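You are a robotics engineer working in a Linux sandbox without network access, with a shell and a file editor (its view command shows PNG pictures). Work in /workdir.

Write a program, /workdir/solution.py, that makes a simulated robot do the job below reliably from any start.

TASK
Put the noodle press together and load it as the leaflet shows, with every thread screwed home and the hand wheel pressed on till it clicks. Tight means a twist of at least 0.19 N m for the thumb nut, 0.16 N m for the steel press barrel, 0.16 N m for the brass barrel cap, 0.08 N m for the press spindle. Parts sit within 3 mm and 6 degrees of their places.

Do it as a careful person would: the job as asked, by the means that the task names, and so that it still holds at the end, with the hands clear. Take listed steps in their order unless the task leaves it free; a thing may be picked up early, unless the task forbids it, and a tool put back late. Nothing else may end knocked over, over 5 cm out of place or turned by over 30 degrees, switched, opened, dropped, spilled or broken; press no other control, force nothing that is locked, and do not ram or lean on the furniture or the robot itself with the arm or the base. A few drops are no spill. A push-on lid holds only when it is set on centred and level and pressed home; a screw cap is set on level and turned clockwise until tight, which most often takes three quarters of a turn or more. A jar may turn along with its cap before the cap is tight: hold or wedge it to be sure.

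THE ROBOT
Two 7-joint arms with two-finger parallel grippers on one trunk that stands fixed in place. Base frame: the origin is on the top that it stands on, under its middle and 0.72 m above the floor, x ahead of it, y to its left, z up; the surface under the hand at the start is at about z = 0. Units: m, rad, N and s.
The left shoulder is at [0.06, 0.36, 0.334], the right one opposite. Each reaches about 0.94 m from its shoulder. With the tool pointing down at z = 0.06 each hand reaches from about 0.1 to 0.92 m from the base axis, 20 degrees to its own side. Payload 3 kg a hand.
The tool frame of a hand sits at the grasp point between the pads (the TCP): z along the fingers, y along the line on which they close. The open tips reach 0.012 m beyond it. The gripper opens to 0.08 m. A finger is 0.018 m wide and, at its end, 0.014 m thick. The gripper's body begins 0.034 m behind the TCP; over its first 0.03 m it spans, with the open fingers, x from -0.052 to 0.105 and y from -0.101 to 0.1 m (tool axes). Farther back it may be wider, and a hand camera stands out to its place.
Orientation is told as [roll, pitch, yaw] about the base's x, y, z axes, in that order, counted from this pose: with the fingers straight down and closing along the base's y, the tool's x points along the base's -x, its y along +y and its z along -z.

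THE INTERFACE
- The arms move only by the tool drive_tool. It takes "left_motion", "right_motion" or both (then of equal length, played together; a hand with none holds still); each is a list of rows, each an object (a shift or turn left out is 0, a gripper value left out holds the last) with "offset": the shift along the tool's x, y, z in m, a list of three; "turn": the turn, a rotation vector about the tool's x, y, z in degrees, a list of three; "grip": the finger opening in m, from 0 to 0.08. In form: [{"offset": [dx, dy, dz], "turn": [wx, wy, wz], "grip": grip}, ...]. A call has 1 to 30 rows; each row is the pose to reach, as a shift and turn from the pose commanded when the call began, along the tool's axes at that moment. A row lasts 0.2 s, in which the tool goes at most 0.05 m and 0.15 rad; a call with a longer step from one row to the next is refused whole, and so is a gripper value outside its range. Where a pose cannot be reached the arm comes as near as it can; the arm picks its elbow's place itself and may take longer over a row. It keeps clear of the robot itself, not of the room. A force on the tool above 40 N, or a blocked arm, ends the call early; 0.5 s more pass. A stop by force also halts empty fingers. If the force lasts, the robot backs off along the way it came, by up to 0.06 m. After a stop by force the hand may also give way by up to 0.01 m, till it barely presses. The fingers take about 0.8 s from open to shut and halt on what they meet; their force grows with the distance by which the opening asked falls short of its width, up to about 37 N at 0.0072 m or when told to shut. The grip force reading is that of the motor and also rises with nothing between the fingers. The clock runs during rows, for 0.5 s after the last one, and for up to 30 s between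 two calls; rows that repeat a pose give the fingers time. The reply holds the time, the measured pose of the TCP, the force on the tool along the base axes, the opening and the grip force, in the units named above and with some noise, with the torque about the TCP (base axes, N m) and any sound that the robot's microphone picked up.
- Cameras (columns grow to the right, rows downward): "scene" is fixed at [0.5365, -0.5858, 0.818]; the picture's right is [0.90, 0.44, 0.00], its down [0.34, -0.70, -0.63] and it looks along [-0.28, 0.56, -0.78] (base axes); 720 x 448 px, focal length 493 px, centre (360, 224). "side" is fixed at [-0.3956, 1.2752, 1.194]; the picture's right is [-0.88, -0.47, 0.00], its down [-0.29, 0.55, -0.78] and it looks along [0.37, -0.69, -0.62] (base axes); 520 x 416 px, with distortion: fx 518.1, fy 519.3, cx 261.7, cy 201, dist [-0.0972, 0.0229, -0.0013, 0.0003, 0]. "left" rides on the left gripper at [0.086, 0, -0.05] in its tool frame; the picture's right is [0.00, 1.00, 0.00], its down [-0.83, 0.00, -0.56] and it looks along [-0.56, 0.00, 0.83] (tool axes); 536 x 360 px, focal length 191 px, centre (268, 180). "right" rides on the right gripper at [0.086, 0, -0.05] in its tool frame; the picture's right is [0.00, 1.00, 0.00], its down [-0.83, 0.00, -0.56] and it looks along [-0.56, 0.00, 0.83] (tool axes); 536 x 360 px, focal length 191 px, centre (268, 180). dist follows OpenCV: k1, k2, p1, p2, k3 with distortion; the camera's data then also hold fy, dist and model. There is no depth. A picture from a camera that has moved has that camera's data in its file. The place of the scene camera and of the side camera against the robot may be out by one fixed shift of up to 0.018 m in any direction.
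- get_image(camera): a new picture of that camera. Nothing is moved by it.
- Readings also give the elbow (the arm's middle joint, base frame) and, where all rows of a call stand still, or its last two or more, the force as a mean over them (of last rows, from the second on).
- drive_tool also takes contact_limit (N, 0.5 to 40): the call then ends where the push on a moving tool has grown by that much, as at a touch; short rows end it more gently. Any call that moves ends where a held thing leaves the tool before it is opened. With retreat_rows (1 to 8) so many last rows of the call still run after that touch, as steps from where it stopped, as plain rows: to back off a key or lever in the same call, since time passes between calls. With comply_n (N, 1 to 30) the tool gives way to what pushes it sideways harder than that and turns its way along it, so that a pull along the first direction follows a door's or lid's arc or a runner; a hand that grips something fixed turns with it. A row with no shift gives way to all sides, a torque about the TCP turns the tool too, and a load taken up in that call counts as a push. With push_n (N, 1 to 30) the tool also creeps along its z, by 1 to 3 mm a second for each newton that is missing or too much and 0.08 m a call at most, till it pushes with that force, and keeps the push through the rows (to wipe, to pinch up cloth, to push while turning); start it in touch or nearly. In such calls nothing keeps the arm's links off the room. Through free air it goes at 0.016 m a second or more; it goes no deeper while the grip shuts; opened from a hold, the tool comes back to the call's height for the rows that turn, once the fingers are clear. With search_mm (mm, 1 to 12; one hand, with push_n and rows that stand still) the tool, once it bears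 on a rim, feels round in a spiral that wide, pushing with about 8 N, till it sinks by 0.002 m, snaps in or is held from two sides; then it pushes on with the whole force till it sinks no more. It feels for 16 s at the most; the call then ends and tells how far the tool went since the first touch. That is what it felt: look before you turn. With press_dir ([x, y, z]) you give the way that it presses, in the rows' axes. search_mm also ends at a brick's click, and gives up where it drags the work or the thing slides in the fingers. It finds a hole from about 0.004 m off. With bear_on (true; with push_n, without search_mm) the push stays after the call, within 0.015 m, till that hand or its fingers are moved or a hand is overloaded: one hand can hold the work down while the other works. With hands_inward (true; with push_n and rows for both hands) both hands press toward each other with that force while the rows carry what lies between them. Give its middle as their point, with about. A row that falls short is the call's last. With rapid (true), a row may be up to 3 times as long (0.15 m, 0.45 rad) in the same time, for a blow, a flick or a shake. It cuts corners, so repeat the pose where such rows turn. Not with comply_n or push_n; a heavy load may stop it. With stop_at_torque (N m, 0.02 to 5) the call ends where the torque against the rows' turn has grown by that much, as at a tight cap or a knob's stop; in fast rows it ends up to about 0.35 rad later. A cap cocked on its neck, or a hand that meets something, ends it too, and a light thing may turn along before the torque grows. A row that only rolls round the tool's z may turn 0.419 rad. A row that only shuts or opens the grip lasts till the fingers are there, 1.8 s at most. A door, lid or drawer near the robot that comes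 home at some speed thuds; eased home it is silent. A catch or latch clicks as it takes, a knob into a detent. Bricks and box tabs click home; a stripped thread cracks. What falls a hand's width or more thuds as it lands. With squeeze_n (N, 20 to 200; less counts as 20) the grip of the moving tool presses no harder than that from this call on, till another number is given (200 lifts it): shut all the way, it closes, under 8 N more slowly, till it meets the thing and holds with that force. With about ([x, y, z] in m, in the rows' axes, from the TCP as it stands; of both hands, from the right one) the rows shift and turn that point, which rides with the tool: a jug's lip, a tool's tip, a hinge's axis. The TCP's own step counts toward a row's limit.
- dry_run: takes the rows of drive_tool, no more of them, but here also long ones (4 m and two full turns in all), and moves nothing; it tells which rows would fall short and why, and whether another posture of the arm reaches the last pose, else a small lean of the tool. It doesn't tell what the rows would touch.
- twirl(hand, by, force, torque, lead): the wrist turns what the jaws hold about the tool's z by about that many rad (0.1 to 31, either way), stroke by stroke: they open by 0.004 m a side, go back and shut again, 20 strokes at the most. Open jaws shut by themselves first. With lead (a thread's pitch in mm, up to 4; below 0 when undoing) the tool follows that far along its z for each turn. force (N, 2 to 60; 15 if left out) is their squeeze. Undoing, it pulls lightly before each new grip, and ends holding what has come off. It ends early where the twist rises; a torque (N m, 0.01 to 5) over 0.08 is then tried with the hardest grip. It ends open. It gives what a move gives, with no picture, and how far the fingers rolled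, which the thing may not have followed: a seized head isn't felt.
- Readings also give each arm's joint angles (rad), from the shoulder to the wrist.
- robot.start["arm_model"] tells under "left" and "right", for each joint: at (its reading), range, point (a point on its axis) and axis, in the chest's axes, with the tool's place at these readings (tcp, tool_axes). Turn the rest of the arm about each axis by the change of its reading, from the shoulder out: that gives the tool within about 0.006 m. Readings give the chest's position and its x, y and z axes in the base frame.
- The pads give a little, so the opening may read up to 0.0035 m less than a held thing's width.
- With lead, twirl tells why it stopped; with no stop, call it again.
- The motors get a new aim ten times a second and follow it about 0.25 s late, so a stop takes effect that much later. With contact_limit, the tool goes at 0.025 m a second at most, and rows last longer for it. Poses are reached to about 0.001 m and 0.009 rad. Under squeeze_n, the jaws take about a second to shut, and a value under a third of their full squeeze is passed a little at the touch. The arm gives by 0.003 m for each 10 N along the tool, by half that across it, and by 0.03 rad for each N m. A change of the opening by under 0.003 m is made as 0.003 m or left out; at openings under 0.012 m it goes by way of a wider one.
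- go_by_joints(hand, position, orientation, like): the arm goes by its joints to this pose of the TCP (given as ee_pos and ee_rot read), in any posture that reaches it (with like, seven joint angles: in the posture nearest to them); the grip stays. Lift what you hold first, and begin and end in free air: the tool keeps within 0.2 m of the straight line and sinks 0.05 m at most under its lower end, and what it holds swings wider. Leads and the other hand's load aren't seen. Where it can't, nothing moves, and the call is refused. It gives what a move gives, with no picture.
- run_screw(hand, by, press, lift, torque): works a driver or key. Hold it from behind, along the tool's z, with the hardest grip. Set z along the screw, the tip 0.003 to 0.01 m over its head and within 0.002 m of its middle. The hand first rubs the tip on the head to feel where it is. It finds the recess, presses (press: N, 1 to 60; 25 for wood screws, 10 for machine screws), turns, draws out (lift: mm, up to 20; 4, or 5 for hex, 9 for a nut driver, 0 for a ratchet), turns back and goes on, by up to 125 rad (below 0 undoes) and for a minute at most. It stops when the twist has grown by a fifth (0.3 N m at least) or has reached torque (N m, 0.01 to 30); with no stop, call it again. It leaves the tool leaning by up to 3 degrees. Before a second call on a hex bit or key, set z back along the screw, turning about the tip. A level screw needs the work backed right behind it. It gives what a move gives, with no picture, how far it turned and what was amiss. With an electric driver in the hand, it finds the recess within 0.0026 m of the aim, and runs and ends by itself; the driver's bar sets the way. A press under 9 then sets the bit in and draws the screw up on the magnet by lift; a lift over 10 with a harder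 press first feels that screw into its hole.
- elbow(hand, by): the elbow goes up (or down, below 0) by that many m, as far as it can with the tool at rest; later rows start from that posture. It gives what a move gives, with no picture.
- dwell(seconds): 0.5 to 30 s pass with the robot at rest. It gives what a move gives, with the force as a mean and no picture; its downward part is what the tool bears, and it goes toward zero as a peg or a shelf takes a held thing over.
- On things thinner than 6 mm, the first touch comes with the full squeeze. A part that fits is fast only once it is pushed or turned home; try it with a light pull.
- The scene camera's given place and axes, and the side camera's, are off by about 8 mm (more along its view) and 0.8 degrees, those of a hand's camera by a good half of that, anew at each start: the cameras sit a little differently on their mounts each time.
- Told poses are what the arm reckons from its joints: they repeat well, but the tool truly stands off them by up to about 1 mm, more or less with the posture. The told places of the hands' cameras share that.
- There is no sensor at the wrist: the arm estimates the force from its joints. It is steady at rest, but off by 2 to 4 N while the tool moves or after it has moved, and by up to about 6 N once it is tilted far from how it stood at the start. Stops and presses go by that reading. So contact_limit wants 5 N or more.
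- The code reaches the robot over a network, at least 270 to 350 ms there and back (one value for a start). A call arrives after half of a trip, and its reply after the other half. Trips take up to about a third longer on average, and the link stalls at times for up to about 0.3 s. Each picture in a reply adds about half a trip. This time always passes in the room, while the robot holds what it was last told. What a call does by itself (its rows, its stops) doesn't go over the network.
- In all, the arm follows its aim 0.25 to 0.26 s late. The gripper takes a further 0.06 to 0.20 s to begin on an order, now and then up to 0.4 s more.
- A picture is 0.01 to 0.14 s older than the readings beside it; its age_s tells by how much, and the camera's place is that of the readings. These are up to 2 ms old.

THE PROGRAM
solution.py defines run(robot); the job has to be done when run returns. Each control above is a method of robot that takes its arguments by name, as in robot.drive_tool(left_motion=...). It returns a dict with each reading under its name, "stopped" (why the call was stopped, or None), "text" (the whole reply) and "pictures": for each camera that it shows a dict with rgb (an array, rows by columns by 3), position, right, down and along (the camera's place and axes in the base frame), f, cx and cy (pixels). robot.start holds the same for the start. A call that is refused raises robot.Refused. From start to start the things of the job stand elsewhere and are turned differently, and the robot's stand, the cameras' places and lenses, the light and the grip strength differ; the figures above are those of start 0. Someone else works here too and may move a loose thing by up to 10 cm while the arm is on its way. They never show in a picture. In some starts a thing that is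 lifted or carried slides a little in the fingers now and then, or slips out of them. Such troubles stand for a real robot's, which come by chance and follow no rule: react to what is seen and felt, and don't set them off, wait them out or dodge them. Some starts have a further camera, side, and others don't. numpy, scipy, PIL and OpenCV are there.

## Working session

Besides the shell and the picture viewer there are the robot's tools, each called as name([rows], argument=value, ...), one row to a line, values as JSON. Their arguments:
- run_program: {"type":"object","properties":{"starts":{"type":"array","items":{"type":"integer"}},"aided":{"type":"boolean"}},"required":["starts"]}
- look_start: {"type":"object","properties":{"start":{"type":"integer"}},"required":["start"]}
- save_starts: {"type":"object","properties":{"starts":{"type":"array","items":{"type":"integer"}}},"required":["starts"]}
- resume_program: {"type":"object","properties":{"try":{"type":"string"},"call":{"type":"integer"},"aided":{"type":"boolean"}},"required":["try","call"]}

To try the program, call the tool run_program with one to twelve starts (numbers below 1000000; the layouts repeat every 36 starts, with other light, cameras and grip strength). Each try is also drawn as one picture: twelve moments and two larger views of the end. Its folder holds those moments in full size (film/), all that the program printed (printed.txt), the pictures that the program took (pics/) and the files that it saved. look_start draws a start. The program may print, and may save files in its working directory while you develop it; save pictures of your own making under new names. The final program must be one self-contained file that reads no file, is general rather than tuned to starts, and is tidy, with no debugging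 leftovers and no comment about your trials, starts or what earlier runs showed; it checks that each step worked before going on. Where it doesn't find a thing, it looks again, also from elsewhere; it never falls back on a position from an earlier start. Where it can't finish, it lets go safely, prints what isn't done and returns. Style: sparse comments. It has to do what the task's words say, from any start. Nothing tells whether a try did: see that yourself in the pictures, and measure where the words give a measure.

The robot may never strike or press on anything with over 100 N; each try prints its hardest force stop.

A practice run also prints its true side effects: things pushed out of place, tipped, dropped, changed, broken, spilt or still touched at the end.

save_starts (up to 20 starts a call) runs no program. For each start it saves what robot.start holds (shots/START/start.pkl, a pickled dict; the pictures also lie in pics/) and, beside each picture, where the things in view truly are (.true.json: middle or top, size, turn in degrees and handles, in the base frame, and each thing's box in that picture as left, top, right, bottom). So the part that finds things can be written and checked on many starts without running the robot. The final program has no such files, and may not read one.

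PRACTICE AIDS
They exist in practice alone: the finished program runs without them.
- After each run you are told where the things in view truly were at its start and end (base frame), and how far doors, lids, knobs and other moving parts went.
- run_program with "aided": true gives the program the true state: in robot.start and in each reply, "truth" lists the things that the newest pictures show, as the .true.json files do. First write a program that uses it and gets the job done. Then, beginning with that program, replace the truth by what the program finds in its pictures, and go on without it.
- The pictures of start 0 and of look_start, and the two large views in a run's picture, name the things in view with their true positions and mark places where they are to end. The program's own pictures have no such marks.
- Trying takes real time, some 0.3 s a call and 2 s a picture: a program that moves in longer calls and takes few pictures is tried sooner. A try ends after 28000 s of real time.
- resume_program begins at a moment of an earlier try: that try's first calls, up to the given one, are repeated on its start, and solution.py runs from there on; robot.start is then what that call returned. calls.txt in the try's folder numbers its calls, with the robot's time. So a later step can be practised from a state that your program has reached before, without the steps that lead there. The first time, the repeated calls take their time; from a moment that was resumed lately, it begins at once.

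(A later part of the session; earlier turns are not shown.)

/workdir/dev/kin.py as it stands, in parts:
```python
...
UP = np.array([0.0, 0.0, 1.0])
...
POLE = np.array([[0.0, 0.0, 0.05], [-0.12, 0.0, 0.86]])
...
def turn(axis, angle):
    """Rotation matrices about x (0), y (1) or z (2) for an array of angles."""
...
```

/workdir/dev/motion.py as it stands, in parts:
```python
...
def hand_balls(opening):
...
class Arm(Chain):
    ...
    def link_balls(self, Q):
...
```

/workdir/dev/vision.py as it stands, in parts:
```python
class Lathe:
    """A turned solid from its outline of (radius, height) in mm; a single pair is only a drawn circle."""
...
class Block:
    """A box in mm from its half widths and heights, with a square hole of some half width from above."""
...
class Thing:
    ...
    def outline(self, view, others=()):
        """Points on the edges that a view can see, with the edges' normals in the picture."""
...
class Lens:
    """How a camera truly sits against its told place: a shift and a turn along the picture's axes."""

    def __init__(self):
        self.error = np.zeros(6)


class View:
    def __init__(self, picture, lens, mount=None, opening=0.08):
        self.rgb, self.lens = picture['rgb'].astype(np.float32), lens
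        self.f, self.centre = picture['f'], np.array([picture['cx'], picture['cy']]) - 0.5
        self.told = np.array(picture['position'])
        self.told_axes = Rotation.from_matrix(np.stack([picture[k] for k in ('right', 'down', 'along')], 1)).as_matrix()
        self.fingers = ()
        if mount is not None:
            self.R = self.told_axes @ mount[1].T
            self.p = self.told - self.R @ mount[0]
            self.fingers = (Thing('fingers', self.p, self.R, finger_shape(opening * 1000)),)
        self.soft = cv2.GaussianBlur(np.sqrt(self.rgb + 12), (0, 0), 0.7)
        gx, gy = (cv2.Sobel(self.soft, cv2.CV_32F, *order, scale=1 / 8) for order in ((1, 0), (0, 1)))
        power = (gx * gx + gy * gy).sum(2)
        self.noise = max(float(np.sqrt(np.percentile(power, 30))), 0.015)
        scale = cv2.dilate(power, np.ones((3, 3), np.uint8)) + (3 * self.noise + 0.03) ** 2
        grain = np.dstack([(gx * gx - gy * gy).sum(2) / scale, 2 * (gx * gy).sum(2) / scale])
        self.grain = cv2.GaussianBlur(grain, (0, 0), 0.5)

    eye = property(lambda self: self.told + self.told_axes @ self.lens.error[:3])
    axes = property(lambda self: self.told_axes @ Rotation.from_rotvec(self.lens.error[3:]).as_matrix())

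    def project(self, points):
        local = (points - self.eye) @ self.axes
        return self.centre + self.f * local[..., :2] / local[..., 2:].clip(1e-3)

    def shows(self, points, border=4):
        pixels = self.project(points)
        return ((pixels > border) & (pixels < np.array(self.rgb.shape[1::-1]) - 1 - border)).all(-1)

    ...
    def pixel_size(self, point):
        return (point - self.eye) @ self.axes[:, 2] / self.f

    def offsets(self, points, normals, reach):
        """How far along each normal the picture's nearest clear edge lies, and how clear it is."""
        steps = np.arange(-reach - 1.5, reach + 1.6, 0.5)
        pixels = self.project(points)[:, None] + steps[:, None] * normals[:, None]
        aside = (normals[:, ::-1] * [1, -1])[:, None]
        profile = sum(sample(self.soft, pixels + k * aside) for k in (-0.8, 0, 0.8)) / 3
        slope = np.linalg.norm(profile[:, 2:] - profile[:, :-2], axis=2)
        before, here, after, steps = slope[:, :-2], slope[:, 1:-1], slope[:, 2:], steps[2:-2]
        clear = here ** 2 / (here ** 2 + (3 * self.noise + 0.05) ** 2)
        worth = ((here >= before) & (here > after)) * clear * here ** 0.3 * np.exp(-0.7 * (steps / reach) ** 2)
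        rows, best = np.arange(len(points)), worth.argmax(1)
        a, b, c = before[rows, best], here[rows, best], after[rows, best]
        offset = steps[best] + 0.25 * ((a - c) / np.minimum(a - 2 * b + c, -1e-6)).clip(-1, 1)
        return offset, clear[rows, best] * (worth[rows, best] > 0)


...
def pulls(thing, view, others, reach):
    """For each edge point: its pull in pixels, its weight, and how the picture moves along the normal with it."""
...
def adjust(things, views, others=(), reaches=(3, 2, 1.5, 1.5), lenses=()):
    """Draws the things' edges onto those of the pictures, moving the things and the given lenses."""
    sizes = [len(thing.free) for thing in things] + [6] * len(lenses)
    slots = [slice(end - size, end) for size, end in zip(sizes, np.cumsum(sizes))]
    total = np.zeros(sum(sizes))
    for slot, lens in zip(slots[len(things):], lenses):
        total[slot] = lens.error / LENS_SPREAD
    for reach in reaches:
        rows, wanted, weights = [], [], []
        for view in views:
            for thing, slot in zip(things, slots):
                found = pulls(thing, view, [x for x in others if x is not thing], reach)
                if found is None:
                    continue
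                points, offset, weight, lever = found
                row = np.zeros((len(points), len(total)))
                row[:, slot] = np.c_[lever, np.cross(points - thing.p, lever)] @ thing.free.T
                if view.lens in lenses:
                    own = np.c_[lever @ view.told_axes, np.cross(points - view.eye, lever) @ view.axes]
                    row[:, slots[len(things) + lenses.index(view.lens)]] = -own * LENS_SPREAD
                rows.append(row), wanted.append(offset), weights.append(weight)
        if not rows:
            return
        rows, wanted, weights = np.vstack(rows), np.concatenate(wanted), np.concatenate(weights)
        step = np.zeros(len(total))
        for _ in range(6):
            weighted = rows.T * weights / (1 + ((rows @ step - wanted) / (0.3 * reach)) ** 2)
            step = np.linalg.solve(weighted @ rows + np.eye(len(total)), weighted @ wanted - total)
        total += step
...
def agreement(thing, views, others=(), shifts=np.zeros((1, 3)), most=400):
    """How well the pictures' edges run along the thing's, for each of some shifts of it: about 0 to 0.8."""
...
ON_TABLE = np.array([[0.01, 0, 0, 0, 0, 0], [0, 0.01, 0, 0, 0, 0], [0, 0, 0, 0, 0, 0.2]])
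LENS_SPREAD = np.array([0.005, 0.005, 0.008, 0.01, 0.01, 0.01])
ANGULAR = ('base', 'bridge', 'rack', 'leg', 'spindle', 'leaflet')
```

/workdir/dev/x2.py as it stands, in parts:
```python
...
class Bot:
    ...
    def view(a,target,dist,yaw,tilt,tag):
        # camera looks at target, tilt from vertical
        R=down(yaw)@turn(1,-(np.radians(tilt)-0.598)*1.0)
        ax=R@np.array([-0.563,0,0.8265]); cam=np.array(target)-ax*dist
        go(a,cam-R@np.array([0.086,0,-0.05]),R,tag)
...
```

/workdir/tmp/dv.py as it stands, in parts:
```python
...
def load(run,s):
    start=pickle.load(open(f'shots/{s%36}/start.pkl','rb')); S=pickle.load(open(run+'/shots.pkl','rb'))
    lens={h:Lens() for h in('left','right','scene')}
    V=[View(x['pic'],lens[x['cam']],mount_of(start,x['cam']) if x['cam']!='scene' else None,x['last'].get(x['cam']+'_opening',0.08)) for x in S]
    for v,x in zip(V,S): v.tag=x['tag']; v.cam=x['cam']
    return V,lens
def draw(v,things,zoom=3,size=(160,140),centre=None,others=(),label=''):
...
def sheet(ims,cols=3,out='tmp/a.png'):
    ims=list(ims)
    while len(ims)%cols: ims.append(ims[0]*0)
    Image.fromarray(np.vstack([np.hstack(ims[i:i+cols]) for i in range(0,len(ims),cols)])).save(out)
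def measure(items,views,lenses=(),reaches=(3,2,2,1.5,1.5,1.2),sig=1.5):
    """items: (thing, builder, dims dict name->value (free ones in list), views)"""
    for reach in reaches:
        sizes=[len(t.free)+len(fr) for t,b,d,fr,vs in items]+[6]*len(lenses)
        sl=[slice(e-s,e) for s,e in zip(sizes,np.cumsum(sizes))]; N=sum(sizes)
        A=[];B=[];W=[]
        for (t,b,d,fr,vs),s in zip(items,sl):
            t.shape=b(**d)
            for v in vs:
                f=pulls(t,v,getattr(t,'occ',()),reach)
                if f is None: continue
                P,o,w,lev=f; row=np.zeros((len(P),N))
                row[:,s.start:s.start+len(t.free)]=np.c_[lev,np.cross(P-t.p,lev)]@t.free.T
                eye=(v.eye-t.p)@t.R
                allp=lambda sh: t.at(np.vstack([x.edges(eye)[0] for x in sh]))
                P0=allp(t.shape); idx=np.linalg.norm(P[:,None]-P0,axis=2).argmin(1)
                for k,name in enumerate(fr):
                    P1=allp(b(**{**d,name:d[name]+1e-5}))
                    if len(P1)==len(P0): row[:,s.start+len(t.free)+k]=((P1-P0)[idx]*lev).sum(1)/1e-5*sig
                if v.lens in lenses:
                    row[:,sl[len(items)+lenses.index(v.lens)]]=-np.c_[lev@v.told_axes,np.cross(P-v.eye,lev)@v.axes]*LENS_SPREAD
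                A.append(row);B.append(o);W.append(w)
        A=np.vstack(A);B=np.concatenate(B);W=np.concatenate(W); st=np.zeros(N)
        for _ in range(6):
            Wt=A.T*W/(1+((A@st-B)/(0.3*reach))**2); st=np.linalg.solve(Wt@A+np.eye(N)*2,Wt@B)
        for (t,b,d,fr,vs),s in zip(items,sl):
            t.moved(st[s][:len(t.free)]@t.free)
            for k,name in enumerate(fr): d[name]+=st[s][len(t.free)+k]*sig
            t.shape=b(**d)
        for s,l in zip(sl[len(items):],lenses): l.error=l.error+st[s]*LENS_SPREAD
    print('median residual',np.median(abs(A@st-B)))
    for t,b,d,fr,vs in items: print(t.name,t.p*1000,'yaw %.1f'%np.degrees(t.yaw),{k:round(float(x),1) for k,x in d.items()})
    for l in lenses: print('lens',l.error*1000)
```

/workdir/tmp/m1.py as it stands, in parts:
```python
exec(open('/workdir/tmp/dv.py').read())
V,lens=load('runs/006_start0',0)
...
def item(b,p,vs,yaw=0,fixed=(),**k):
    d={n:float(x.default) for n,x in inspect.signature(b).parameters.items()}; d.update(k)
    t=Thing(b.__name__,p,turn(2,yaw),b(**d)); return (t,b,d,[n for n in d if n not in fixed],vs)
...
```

View /workdir/tmp/a.png

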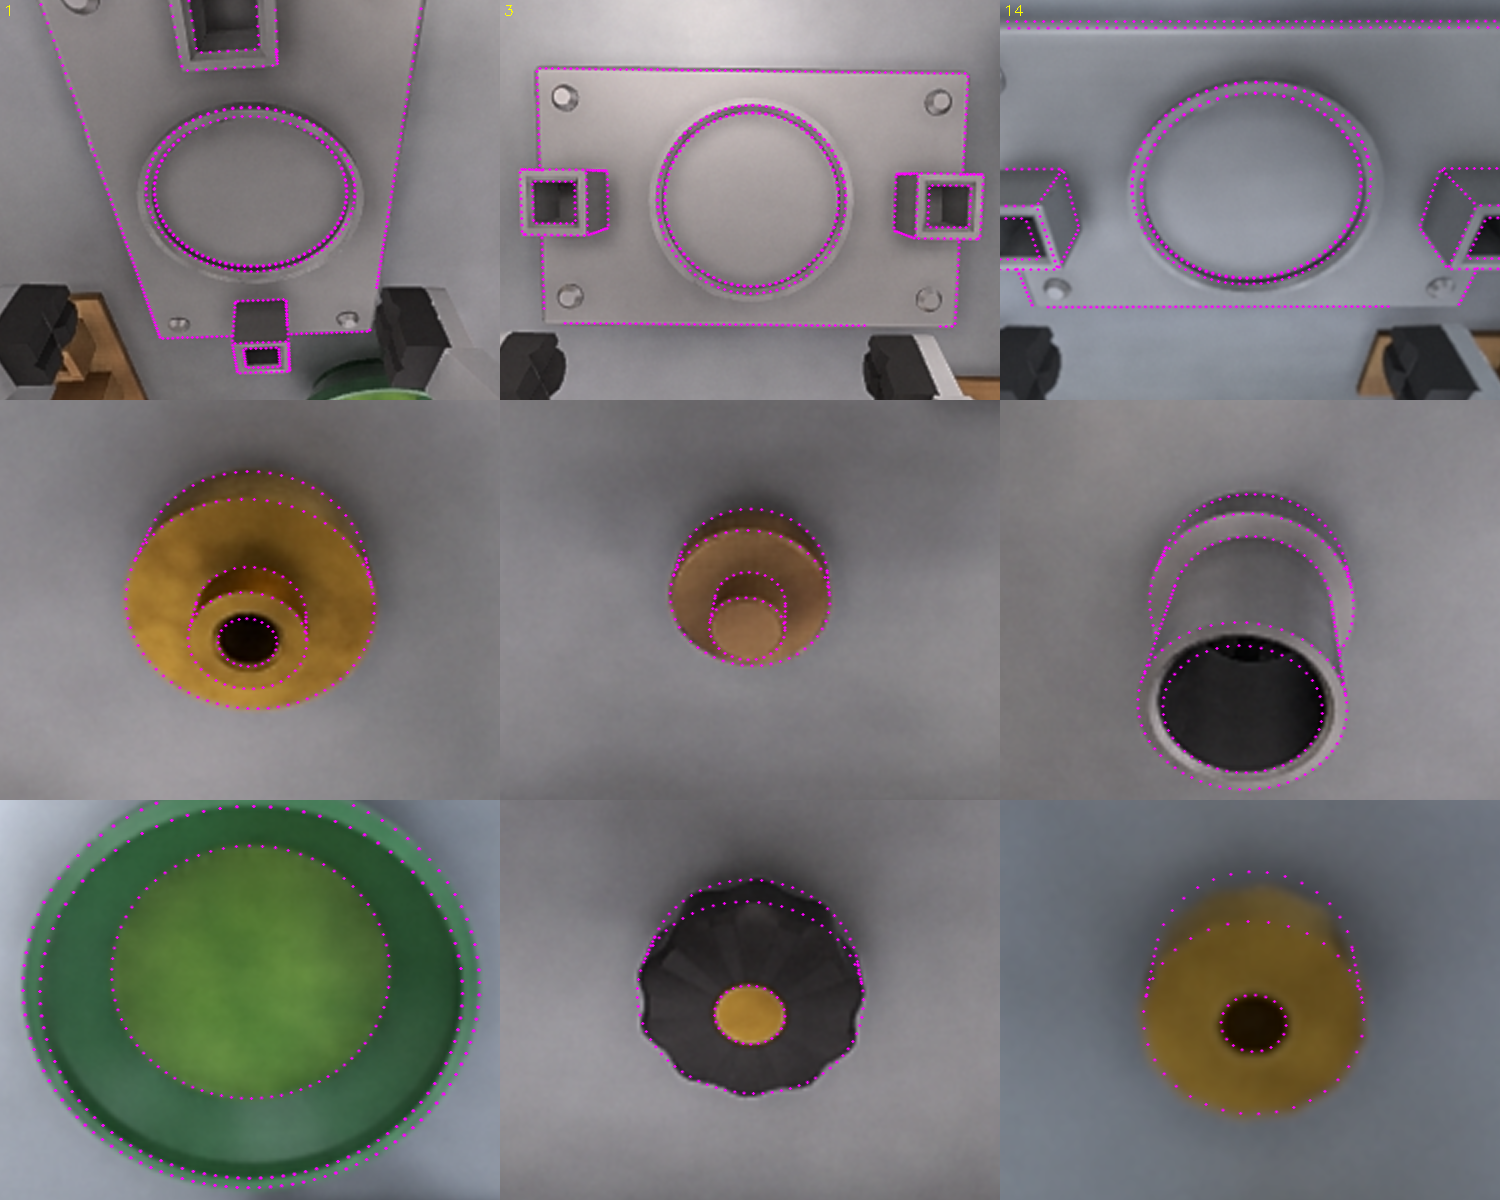

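```bash
cd /workdir; cat > tmp/m3.py <<'E'
exec(open('/workdir/tmp/m2.py').read().split("if __name__=='__main__':\n    for h")[0])
lens['right'].error=np.array([8.23,-0.96,-0.26,8.9,7.83,-6.89])/1000; lens['left'].error=np.array([0.6,4.22,8.48,2.78,-2.68,1.17])/1000
def barrel(r=29,h=16,rb=22.5,hb=64,rc=20,ri=18.5,hc=62): return [Lathe((ri,0),(r,0),(r,h),(rb,h),(rb,hb),(rc,hb),(ri,hc),smooth=(0,))]
def cap(r=27,h=16,rb=12,hb=26,rc=7.5,ri=6,hc=24.5): return [Lathe((0,0),(r,0),(r,h),(rb,h),(rb,hb),(rc,hb),(ri,hc),(ri,1),(0,1),smooth=(7,))]
def dish(r=44,h=22,ri=41,lip=18.5,rf=30.5,hf=4.5,rb=34,lo=18): return [Lathe((0,0),(rb,0),(r,lo),(r,h),(ri,h),(ri,lip),(rf,hf),(0,hf))]
def base(L=84,W=51,H=8,sx=69,so=11.5,si=7.5,sh=28,ro=40,ri=36.5,rh=12):
    return [Block((L,W),0,H),Lathe((ri,H),(ro,H),(ro,rh),(ri,rh))]+[Block((so,so),H,sh,at=(s*sx,0),hole=si) for s in(-1,1)]
def spindle(r=5,a=33,rc=12.5,b=47,rp=4.5,H=59): return [Lathe((0,0),(r,0),(r,a),(rc,a),(rc,b),(rp,b),(rp,H),(0,H))]
H=[v for v in V if v.cam!='scene']
def near(p,d=0.33): return [v for v in H if v.shows(np.r_[p[:2],0.01],25) and np.linalg.norm(np.r_[p[:2],0]-v.eye)<d and (v.eye[2]/np.linalg.norm(np.r_[p[:2],0]-v.eye))>0.5]
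it=[item(base,[0.316,0.050,0],near([.316,.05],0.45),np.pi/2)]
for b,p,fx,k in ((cap,[.285,-.158],('r','hb'),{}),(piston,[.411,-.071],(),dict(h=11,rb=8)),(barrel,[.35,-.34],('r','hb'),{}),(ring,[.177,-.137],(),{}),(nut,[.353,.281],(),dict(h=14,r=13)),(nut,[.377,.338],(),dict(h=14,r=13)),(dish,[.257,.207],('r','h'),{}),(wheel,[.41,-.235],(),{}),(die,[.132,.192],(),{}),(dough,[.09,-.206],(),{})):
    it.append(item(b,np.r_[p,0],near(p,0.45),fixed=fx,**k))
it.append(item(bridge,[.131,.044,0],near([.131,.044]),np.radians(65),sx=69))
it.append(item(rack,[.415,.184,0],near([.415,.184]),np.radians(-91)))
for p in([.416,.234],[.415,.184]): it.append(item(leg,np.r_[p,0.005],near(p),np.radians(-91),fixed=('w',)))
for x in it[-3:]: x[0].occ=[y[0] for y in it[-3:] if y is not x]
sp=item(spindle,[0,0,0],near([.221,.336],0.45)); t=sp[0]; it.append(sp)
best=[]
for a in range(0,360,10):
    t.R=turn(2,np.radians(a))@turn(1,np.radians(80)); t.p=np.array([.221,.336,.0105])-t.axis*0.0295; best.append((agreement(t,sp[4])[0],a))
a=max(best)[1]; print(max(best)); t.R=turn(2,np.radians(a))@turn(1,np.radians(80)); t.p=np.array([.221,.336,.0105])-t.axis*0.0295
t.free=np.vstack([ON_TABLE,[0,0,0.002,0,0,0]])
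measure(it,V,[lens['right'],lens['left']],reaches=(2.5,2,2,2,1.5,1.5,1.5,1.2,1.2,1.2))
pickle.dump({h:l.error for h,l in lens.items()},open('tmp/lens0.pkl','wb'))
def bestv(x,k=0): return sorted(x[4],key=lambda v:np.linalg.norm(x[0].p-v.eye)/ (v.eye[2]/np.linalg.norm(x[0].p-v.eye))**0.5)[k]
sheet([draw(V[0],[it[0][0]],2,(250,200)),draw(V[12],[it[3][0]],3.125,(160,128)),draw(V[23],[it[5][0]],5,(100,80)),draw(bestv(it[11]),[it[11][0]],2,(250,200)),draw(bestv(it[11],1),[it[11][0]],2,(250,200)),draw(V[19],[x[0] for x in it[13:15]+it[12:13]],3.125,(160,128),centre=(268,180),others=[x[0] for x in it[12:15]]),draw(bestv(sp),[t],5,(100,80),centre=bestv(sp).project(t.at([0,0,.03]))),draw(bestv(sp,1),[t],5,(100,80),centre=bestv(sp,1).project(t.at([0,0,.03]))),draw(bestv(it[10]),[it[10][0]],5,(100,80))])
E
python3 tmp/m3.py
```

```text
(np.float64(0.17059241786753895), 170)
median residual 0.39766163453629577
base [316.16  50.36   0.  ] yaw 90.0 {'L': 83.8, 'W': 50.6, 'H': 9.1, 'sx': 68.4, 'so': 11.3, 'si': 7.3, 'sh': 29.0, 'ro': 38.2, 'ri': 34.9, 'rh': 12.2}
cap [ 286.14 -158.81    0.  ] yaw 0.0 {'r': 27.0, 'h': 15.3, 'rb': 12.0, 'hb': 26.0, 'rc': 7.2, 'ri': 6.3, 'hc': 24.1}
piston [412.24 -71.7    0.  ] yaw 0.0 {'r': 17.9, 'h': 11.0, 'rb': 7.8, 'hb': 21.3}
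barrel [ 351.04 -341.      0.  ] yaw 0.0 {'r': 29.0, 'h': 17.2, 'rb': 22.6, 'hb': 64.0, 'rc': 19.9, 'ri': 18.5, 'hc': 62.3}
ring [ 176.93 -137.43    0.  ] yaw 0.0 {'r': 22.2, 'h': 6.4, 'ri': 18.6}
nut [354.1  282.09   0.  ] yaw 0.0 {'r': 13.0, 'h': 14.9, 'ri': 3.8}
nut [378.55 338.63   0.  ] yaw 0.0 {'r': 12.9, 'h': 14.9, 'ri': 3.5}
dish [257.67 207.71   0.  ] yaw 0.0 {'r': 44.0, 'h': 22.0, 'ri': 40.8, 'lip': 16.2, 'rf': 30.5, 'hf': 4.2, 'rb': 33.4, 'lo': 15.5}
wheel [ 410.97 -235.38    0.  ] yaw 0.0 {'r': 26.2, 'h': 14.6, 'rb': 8.2, 'hb': 16.7}
die [132.55 193.27   0.  ] yaw 0.0 {'r': 21.7, 'h': 6.9}
dough [  89.2  -207.34    0.  ] yaw 0.0 {'r': 16.8, 'h': 31.9}
bridge [130.85  43.51   0.  ] yaw 65.2 {'L': 83.3, 'W': 13.0, 'H': 8.9, 'r': 32.2, 'h': 9.2, 'rc': 25.7, 'hc': 18.7, 'ri': 22.8, 'hs': 9.1, 'rs': 17.9, 'sx': 68.4, 'hr': 4.4}
rack [416.76 184.85   0.  ] yaw -90.6 {'L': 75.1, 'W': 23.7, 'H': 4.4, 'so': 13.6, 'si': 9.0, 'sh': 21.5, 'sx': 50.4}
leg [417.15 235.54   5.  ] yaw -91.4 {'w': 7.0, 'h': 62.5, 'r': 3.9, 'H': 84.6}
leg [416.76 185.34   5.  ] yaw -90.8 {'w': 7.0, 'h': 61.5, 'r': 4.2, 'H': 84.7}
spindle [249.96 331.07   5.18] yaw 168.0 {'r': 5.6, 'a': 36.2, 'rc': 11.9, 'b': 47.5, 'rp': 3.5, 'H': 58.5}
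lens [ 8.15 -0.03 -0.36 10.37  7.95 -8.3 ]
lens [ 0.48  2.9   8.4  -1.41  0.22  2.85]Traceback (most recent call last):
  File "/workdir/tmp/m3.py", line 27, in <module>
    sheet([draw(V[0],[it[0][0]],2,(250,200)),draw(V[12],[it[3][0]],3.125,(160,128)),draw(V[23],[it[5][0]],5,(100,80)),draw(bestv(it[11]),[it[11][0]],2,(250,200)),draw(bestv(it[11],1),[it[11][0]],2,(250,200)),draw(V[19],[x[0] for x in it[13:15]+it[12:13]],3.125,(160,128),centre=(268,180),others=[x[0] for x in it[12:15]]),draw(bestv(sp),[t],5,(100,80),centre=bestv(sp).project(t.at([0,0,.03]))),draw(bestv(sp,1),[t],5,(100,80),centre=bestv(sp,1).project(t.at([0,0,.03]))),draw(bestv(it[10]),[it[10][0]],5,(100,80))])
                                                                                                                                                                       ~~~~~^^^^^^^^^^
  File "/workdir/tmp/m3.py", line 26, in bestv
    def bestv(x,k=0): return sorted(x[4],key=lambda v:np.linalg.norm(x[0].p-v.eye)/ (v.eye[2]/np.linalg.norm(x[0].p-v.eye))**0.5)[k]
                             ~~~~~~~~~~~~~~~~~~~~~~~~~~~~~~~~~~~~~~~~~~~~~~~~~~~~~~~~~~~~~~~~~~~~~~~~~~~~~~~~~~~~~~~~~~~~~~~~~~~~^^^
IndexError: list index out of range
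```

```bash
cd /workdir; cat > tmp/m4.py <<'E'
src=open('/workdir/tmp/m3.py').read().split("def bestv")[0]
exec(src.replace("measure(it,V","import io,contextlib\nwith contextlib.redirect_stdout(io.StringIO()): measure(it,V"))
# linear analysis of extra terms
rows=[];B=[];W=[];vi=[];ti=[];G=[];PX=[];NN=[]
for k,v in enumerate(H):
    for j,(t,b,d,fr,vs) in enumerate(it):
        if v not in vs: continue
        P,n=t.outline(v,getattr(t,'occ',()))
        if len(P)<8: continue
        P,o,w,lev=pulls(t,v,getattr(t,'occ',()),1.5)
        B.append(o);W.append(w);vi+= [k]*len(o);ti+=[j]*len(o);G.append(np.c_[lev,np.cross(P-v.eye,lev),lev@v.told_axes,np.cross(P-v.eye,lev)@v.axes]);PX.append(v.project(P)-v.centre);NN.append(n)
B=np.concatenate(B);W=np.concatenate(W);vi=np.array(vi);ti=np.array(ti);G=np.vstack(G);PX=np.vstack(PX);NN=np.vstack(NN)
side=np.array([H[k].cam=='left' for k in vi])
def solve(cols,sig):
    A=np.hstack(cols)*np.concatenate(sig); st=np.zeros(A.shape[1])
    for _ in range(10):
        Wt=A.T*W/(1+((A@st-B)/0.45)**2); st=np.linalg.solve(Wt@A+np.eye(len(st))*0.3,Wt@B)
    r=A@st-B; print('  median',np.median(abs(r[W>0.7])).round(3),'cost',(W*np.log1p((r/.45)**2)).sum().round()); return st*np.concatenate(sig)
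def per(idx,cols): return np.hstack([cols*(idx==k)[:,None] for k in range(idx.max()+1)])
base_=[per(ti,G[:,:2]),per(side.astype(int),-G[:,6:])]; bs=[np.full(base_[0].shape[1],.005),np.full(12,.005)]
solve(base_,bs)
rad=(PX*NN).sum(1); r2=(PX**2).sum(1)/190.6**2
x=solve(base_+[per(side.astype(int),rad[:,None])],bs+[np.full(2,.02)]); print('f',x[-2:]*1000)
x=solve(base_+[per(side.astype(int),np.c_[rad,rad*r2,NN])],bs+[np.tile([.02,.02,2,2],2)]); print('f,k,cx,cy',x[-8:]*[1000,1000,1,1,1000,1000,1,1])
c=per(vi,-G[:,:3]); x=solve(base_+[c],bs+[np.full(c.shape[1],.001)])
for k,v in enumerate(H): print(k,v.cam,v.tag,x[-c.shape[1]:].reshape(-1,3)[k]*1000,end=' | ' if k%3<2 else '\n')
c=per(vi,-G[:,:6]); x=solve(base_+[c],bs+[np.tile([.001]*3+[.003]*3,len(H))])
for k,v in enumerate(H): print(k,v.cam,v.tag,x[-c.shape[1]:].reshape(-1,6)[k]*1000,end=' | ' if k%2<1 else '\n')
E
python3 tmp/m4.py
```

```text
(np.float64(0.17059241786753895), 170)
  median 0.394 cost 16522.0
  median 0.388 cost 16450.0
f [-3.35 -0.26]
  median 0.389 cost 16398.0
f,k,cx,cy [-3.6   0.46  0.1   0.08 -0.54  0.91 -0.33  0.09]
  median 0.306 cost 14392.0
0 right base [-0.18  0.74 -0.3 ] | 1 right base [ 0.46  0.53 -0.18] | 2 right base [-0.24  0.63 -0.88]
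3 right base [-0.44  0.52 -0.01] | 4 right base [0.06 0.7  0.63] | 5 right survey [-0.29  0.17  3.52]
6 right cap [ 0.35 -0.73 -0.26] | 7 right cap [ 0.5  -0.15 -0.01] | 8 right piston [ 0.65 -0.19 -0.17]
9 right piston [ 0.43 -0.01 -0.74] | 10 right wheel [ 0.54 -0.71  0.06] | 11 right wheel [ 0.34 -0.56 -0.27]
12 right barrel [ 0.38 -1.06 -0.52] | 13 right barrel [ 0.34 -0.42 -0.02] | 14 left base [ 0.17  0.12 -0.28]
15 left base [ 0.17  0.67 -0.3 ] | 16 left base [-0.16  0.47 -0.11] | 17 left ring [-1.02 -0.56 -0.15]
18 left ring [ 0.03 -0.75 -0.03] | 19 left legs [-0.11  0.01 -0.1 ] | 20 left legs [-0.04  0.09 -0.04]
21 left legs [-0.24 -0.23  0.32] | 22 left nuts [-0.13  0.08 -0.35] | 23 left nuts [-0.19  0.06 -0.24]
24 left dish [-0.57  0.21 -0.33] | 25 left dish [-0.41  0.19  0.17] | 26 left dish [-0.43 -0.27  0.25]
27 left survey [0.12 0.44 1.25] |   median 0.289 cost 13962.0
0 right base [ 0.05  1.22 -0.09 -3.61  2.35 -1.16] | 1 right base [ 0.83  0.62  0.01 -0.82  5.05 -0.14]
2 right base [-0.06 -0.67  0.13  8.05  3.98  1.02] | 3 right base [-0.44  0.81  0.2  -2.38 -0.09  0.25]
4 right base [-0.29  0.05  0.28  2.6  -1.43  0.07] | 5 right survey [-0.34 -0.3   3.34  1.49 -0.44 -2.84]
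6 right cap [ 0.26 -0.44 -0.32  0.31 -0.18  1.53] | 7 right cap [ 0.05  0.08 -0.16  0.7   0.5  -0.98]
8 right piston [ 0.46 -0.25 -0.13  0.45  0.55 -0.13] | 9 right piston [ 0.22 -0.19 -0.62  0.7   0.73 -0.  ]
10 right wheel [ 0.34 -0.62 -0.18  0.83 -1.3   1.31] | 11 right wheel [ 0.08 -0.1  -0.6  -2.29 -1.29  0.4 ]
12 right barrel [ 0.47 -0.37 -0.64 -3.    1.12 -0.33] | 13 right barrel [ 0.24 -0.02 -0.15 -1.2   1.39  0.18]
14 left base [-0.15 -0.26 -0.46  0.79 -1.77  2.54] | 15 left base [ 0.67  0.81  0.16 -3.53  6.41  0.62]
16 left base [0.17 0.09 0.24 2.34 5.32 1.58] | 17 left ring [-1.11 -0.18 -0.24 -0.52 -0.07 -2.29]
18 left ring [-0.15 -0.64 -0.08 -0.35  0.13 -2.55] | 19 left legs [-0.06 -0.43 -0.28  1.18  0.46  0.68]
20 left legs [-0.08 -0.15 -0.24 -0.59  1.01  0.15] | 21 left legs [-0.39 -0.42  0.18  0.77 -0.18 -0.58]
22 left nuts [-0.13  0.37 -0.45 -2.06  0.2  -2.14] | 23 left nuts [ 0.07 -0.42 -0.    1.75  4.17  1.42]
24 left dish [-0.5   0.27 -0.48 -2.4   1.59  0.29] | 25 left dish [-0.39  0.02  0.03 -0.1   1.74 -0.15]
26 left dish [-0.52 -0.58  0.08  1.96 -0.46  1.94] | 27 left survey [ 0.88  1.71  1.14 -3.53  1.57 -0.01]
```

```bash
cd /workdir; python3 - <<'E'
s=open('dev/vision.py').read()
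s=s.replace('a shift and a turn along the picture\'s axes."""','a shift and a turn along the picture\'s axes, and a zoom."""').replace("self.error = np.zeros(6)","self.error = np.zeros(7)")
s=s.replace("self.f, self.centre = picture['f'],","self.told_f, self.centre = picture['f'],")
s=s.replace("Rotation.from_rotvec(self.lens.error[3:]).as_matrix())","Rotation.from_rotvec(self.lens.error[3:6]).as_matrix())\n    f = property(lambda self: self.told_f * (1 + self.lens.error[6]))")
s=s.replace("[6] * len(lenses)","[7] * len(lenses)")
s=s.replace("""                    own = np.c_[lever @ view.told_axes, np.cross(points - view.eye, lever) @ view.axes]
                    row[:, slots[len(things) + lenses.index(view.lens)]] = -own * LENS_SPREAD
""","""                    row[:, slots[len(things) + lenses.index(view.lens)]] = view.lens_levers(points, lever) * LENS_SPREAD
""")
s=s.replace("""    def offsets(self""","""    def lens_levers(self, points, lever):
        zoom = (lever @ self.axes[:, 2]) * ((points - self.eye) @ self.axes[:, 2])
        return -np.c_[lever @ self.told_axes, np.cross(points - self.eye, lever) @ self.axes, zoom]

    def offsets(self""")
s=s.replace("0.01, 0.01, 0.01])\nANG","0.01, 0.01, 0.01, 0.01])\nANG")
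open('dev/vision.py','w').write(s)
s=open('tmp/dv.py').read()
s=s.replace("[6]*len(lenses)","[7]*len(lenses)+[3]*len(views)").replace("-np.c_[lev@v.told_axes,np.cross(P-v.eye,lev)@v.axes]*LENS_SPREAD","v.lens_levers(P,lev)*LENS_SPREAD")
s=s.replace("                A.append(row)","                row[:,sl[len(items)+len(lenses)+views.index(v)]]=-lev*2e-4\n                A.append(row)")
s=s.replace("        for s,l in zip(sl[len(items):],lenses): l.error=l.error+st[s]*LENS_SPREAD\n","        for s,l in zip(sl[len(items):],lenses): l.error=l.error+st[s]*LENS_SPREAD\n        for s,v in zip(sl[len(items)+len(lenses):],views): v.told=v.told+st[s]*2e-4; v.slip=getattr(v,'slip',0)+st[s]*2e-4\n")
s=s.replace("st=np.linalg.solve(Wt@A+np.eye(N)*2,Wt@B)","st=np.linalg.solve(Wt@A+np.eye(N)*2,Wt@B-2*np.r_[np.zeros(N-3*len(views)),np.concatenate([getattr(v,'slip',np.zeros(3))/2e-4 for v in views])])")
open('tmp/dv.py','w').write(s)
s=open('tmp/m3.py').read()
s=s.replace("-6.89])","-6.89,-5])").replace("1.17])","1.17,-3])").replace("(piston,[.411,-.071],()","(piston,[.411,-.071],('r',)").replace("(ring,[.177,-.137],()","(ring,[.177,-.137],('r',)").replace("(die,[.132,.192],()","(die,[.132,.192],('r',)").replace("near([.131,.044])","near([.131,.044],0.5)").replace("(2.5,2,2,2,1.5,1.5,1.5,1.2,1.2,1.2)","(2.5,2.5,2,2,2,2,1.5,1.5,1.5,1.5,1.5,1.2,1.2,1.2)")
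s=s.replace("def bestv","print(np.array([v.slip for v in H]).T*1000)\ndef bestv")
open('tmp/m3.py','w').write(s)
E
python3 tmp/m3.py
```

```text
(np.float64(0.1388431913373201), 170)
median residual 0.3118850526821426
base [316.04  50.35   0.  ] yaw 90.0 {'L': 83.1, 'W': 50.5, 'H': 9.9, 'sx': 68.1, 'so': 11.3, 'si': 7.3, 'sh': 29.7, 'ro': 38.2, 'ri': 34.3, 'rh': 13.2}
cap [ 286.23 -158.65    0.  ] yaw 0.0 {'r': 27.0, 'h': 15.6, 'rb': 11.9, 'hb': 26.0, 'rc': 7.1, 'ri': 6.3, 'hc': 24.4}
piston [412.49 -71.62   0.  ] yaw 0.0 {'r': 18.0, 'h': 10.9, 'rb': 7.9, 'hb': 21.3}
barrel [ 351.16 -340.98    0.  ] yaw 0.0 {'r': 29.0, 'h': 17.3, 'rb': 22.6, 'hb': 64.0, 'rc': 19.9, 'ri': 18.5, 'hc': 62.2}
ring [ 177.34 -137.48    0.  ] yaw 0.0 {'r': 22.0, 'h': 7.1, 'ri': 18.6}
nut [354.21 282.15   0.  ] yaw 0.0 {'r': 13.0, 'h': 14.8, 'ri': 3.8}
nut [378.72 338.83   0.  ] yaw 0.0 {'r': 12.9, 'h': 14.8, 'ri': 3.5}
dish [257.5  207.79   0.  ] yaw 0.0 {'r': 44.0, 'h': 22.0, 'ri': 40.9, 'lip': 16.2, 'rf': 30.6, 'hf': 4.2, 'rb': 33.2, 'lo': 15.7}
wheel [ 411.06 -235.42    0.  ] yaw 0.0 {'r': 26.3, 'h': 14.8, 'rb': 8.2, 'hb': 17.0}
die [131.91 193.51   0.  ] yaw 0.0 {'r': 22.0, 'h': 6.8}
dough [  88.72 -207.14    0.  ] yaw 0.0 {'r': 16.9, 'h': 32.1}
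bridge [130.72  44.     0.  ] yaw 65.2 {'L': 83.3, 'W': 13.0, 'H': 8.8, 'r': 32.4, 'h': 2.2, 'rc': 22.8, 'hc': 18.1, 'ri': 22.8, 'hs': 2.3, 'rs': 17.6, 'sx': 68.5, 'hr': 4.4}
rack [416.75 184.96   0.  ] yaw -90.7 {'L': 75.0, 'W': 23.8, 'H': 4.6, 'so': 13.8, 'si': 9.1, 'sh': 21.7, 'sx': 50.1}
leg [417.32 235.21   5.  ] yaw -91.3 {'w': 7.0, 'h': 62.7, 'r': 4.0, 'H': 84.9}
leg [416.78 185.14   5.  ] yaw -91.1 {'w': 7.0, 'h': 63.8, 'r': 4.0, 'H': 84.9}
spindle [249.98 331.55   5.18] yaw 168.0 {'r': 5.6, 'a': 36.3, 'rc': 11.9, 'b': 47.8, 'rp': 3.4, 'H': 58.9}
lens [ 8.51  0.09  0.33 10.94  6.39 -8.09 -4.52]
lens [ 0.52  3.12  8.63 -0.37 -0.58  3.92 -4.68]
[[-0.02  0.24  0.03 -0.34  0.12 -0.09  0.19  0.19  0.04 -0.08  0.08  0.04  0.01 -0.06  0.18 -0.06  0.02 -0.49  0.09  0.15  0.37  0.12 -0.   -0.09 -0.12 -0.12 -0.31
  -0.06]
 [ 0.29  0.32  0.4   0.29  0.41 -0.03  0.04  0.24 -0.05  0.13 -0.17  0.02 -0.12  0.12 -0.34 -0.1  -0.14 -0.17 -0.23 -0.1  -0.14 -0.21  0.12 -0.29  0.15 -0.14 -0.4
   0.08]
 [-0.01  0.08 -0.29  0.13  0.08  0.03  0.08  0.05  0.04 -0.13  0.08 -0.01 -0.09 -0.   -0.04  0.    0.07 -0.2  -0.01  0.03  0.02  0.06 -0.06  0.11 -0.19  0.12  0.09
   0.08]]
```

View /workdir/tmp/a.png

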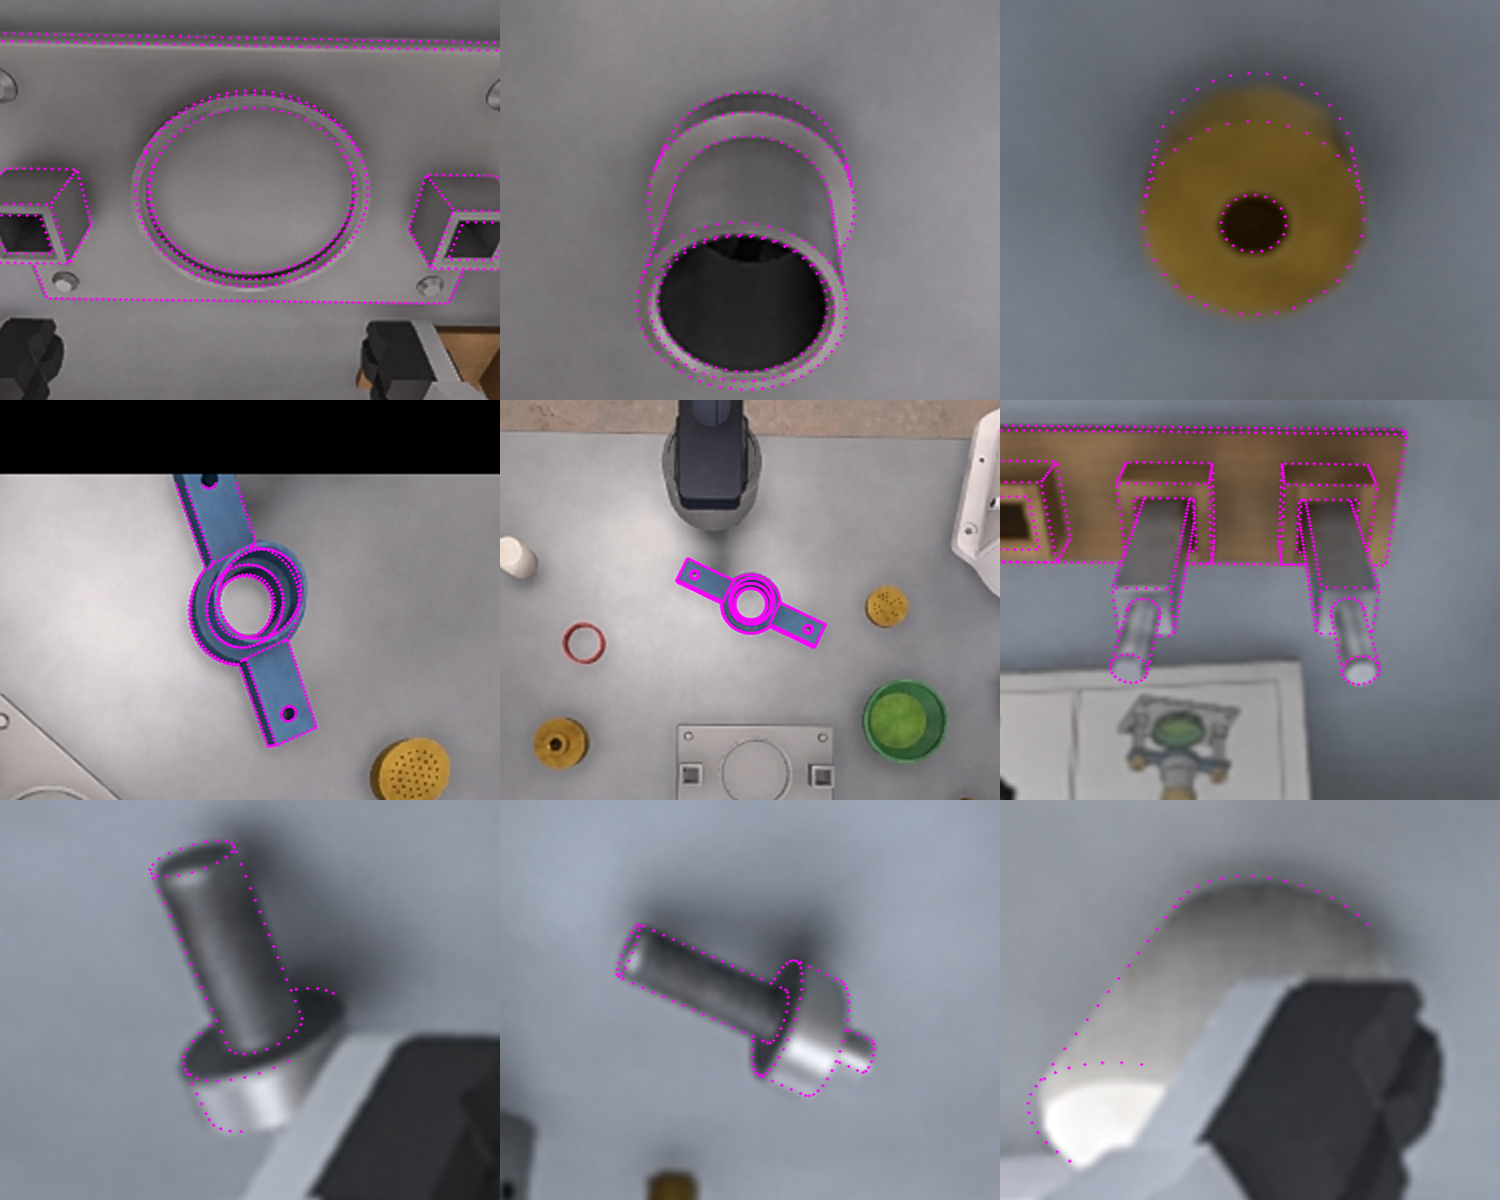

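```bash
cd /workdir
cat > tmp/t5.py <<'E'
exec(open('/workdir/tmp/dv.py').read())
class B:
    def __init__(s,d): s.robot=type('R',(),{'start':d}); s.last=d
ims=[]
for s,cam in ((3,'scene'),(1,'scene'),(0,'side'),(4,'side')):
    d=pickle.load(open(f'shots/{s}/start.pkl','rb')); v=View(d['pictures'][cam],Lens()); im=cv2.resize(d['pictures'][cam]['rgb'],None,fx=1.2,fy=1.2)
    def ball(c,r,col=(255,0,255)):
        if (c-v.eye)@v.axes[:,2]>0.1: cv2.circle(im,tuple((v.project(c)*1.2).astype(int).tolist()),int(1.2*r/v.pixel_size(c)),col,1)
    for t in np.linspace(0,1,12): ball(POLE[0]*(1-t)+POLE[1]*t,0.025,(255,255,0))
    for h in('left','right'):
        a=Arm(B(d),h); C,r=a.link_balls(a.q)
        for c,x in zip(C[0],r): ball(c,x)
        for b in hand_balls(0.08): ball(a.p+a.R@b[:3],b[3],(0,255,0))
        for z in (0.05,0.15,0.25,0.334): ball(a.shoulder*[1,1,0]+z*UP,0.06,(0,255,255))
    o=np.zeros((540,864,3),np.uint8); o[:im.shape[0],:im.shape[1]]=im[:540,:864]; ims.append(o)
sheet(ims,2)
E
python3 tmp/t5.py
```

```text
(no output)
```

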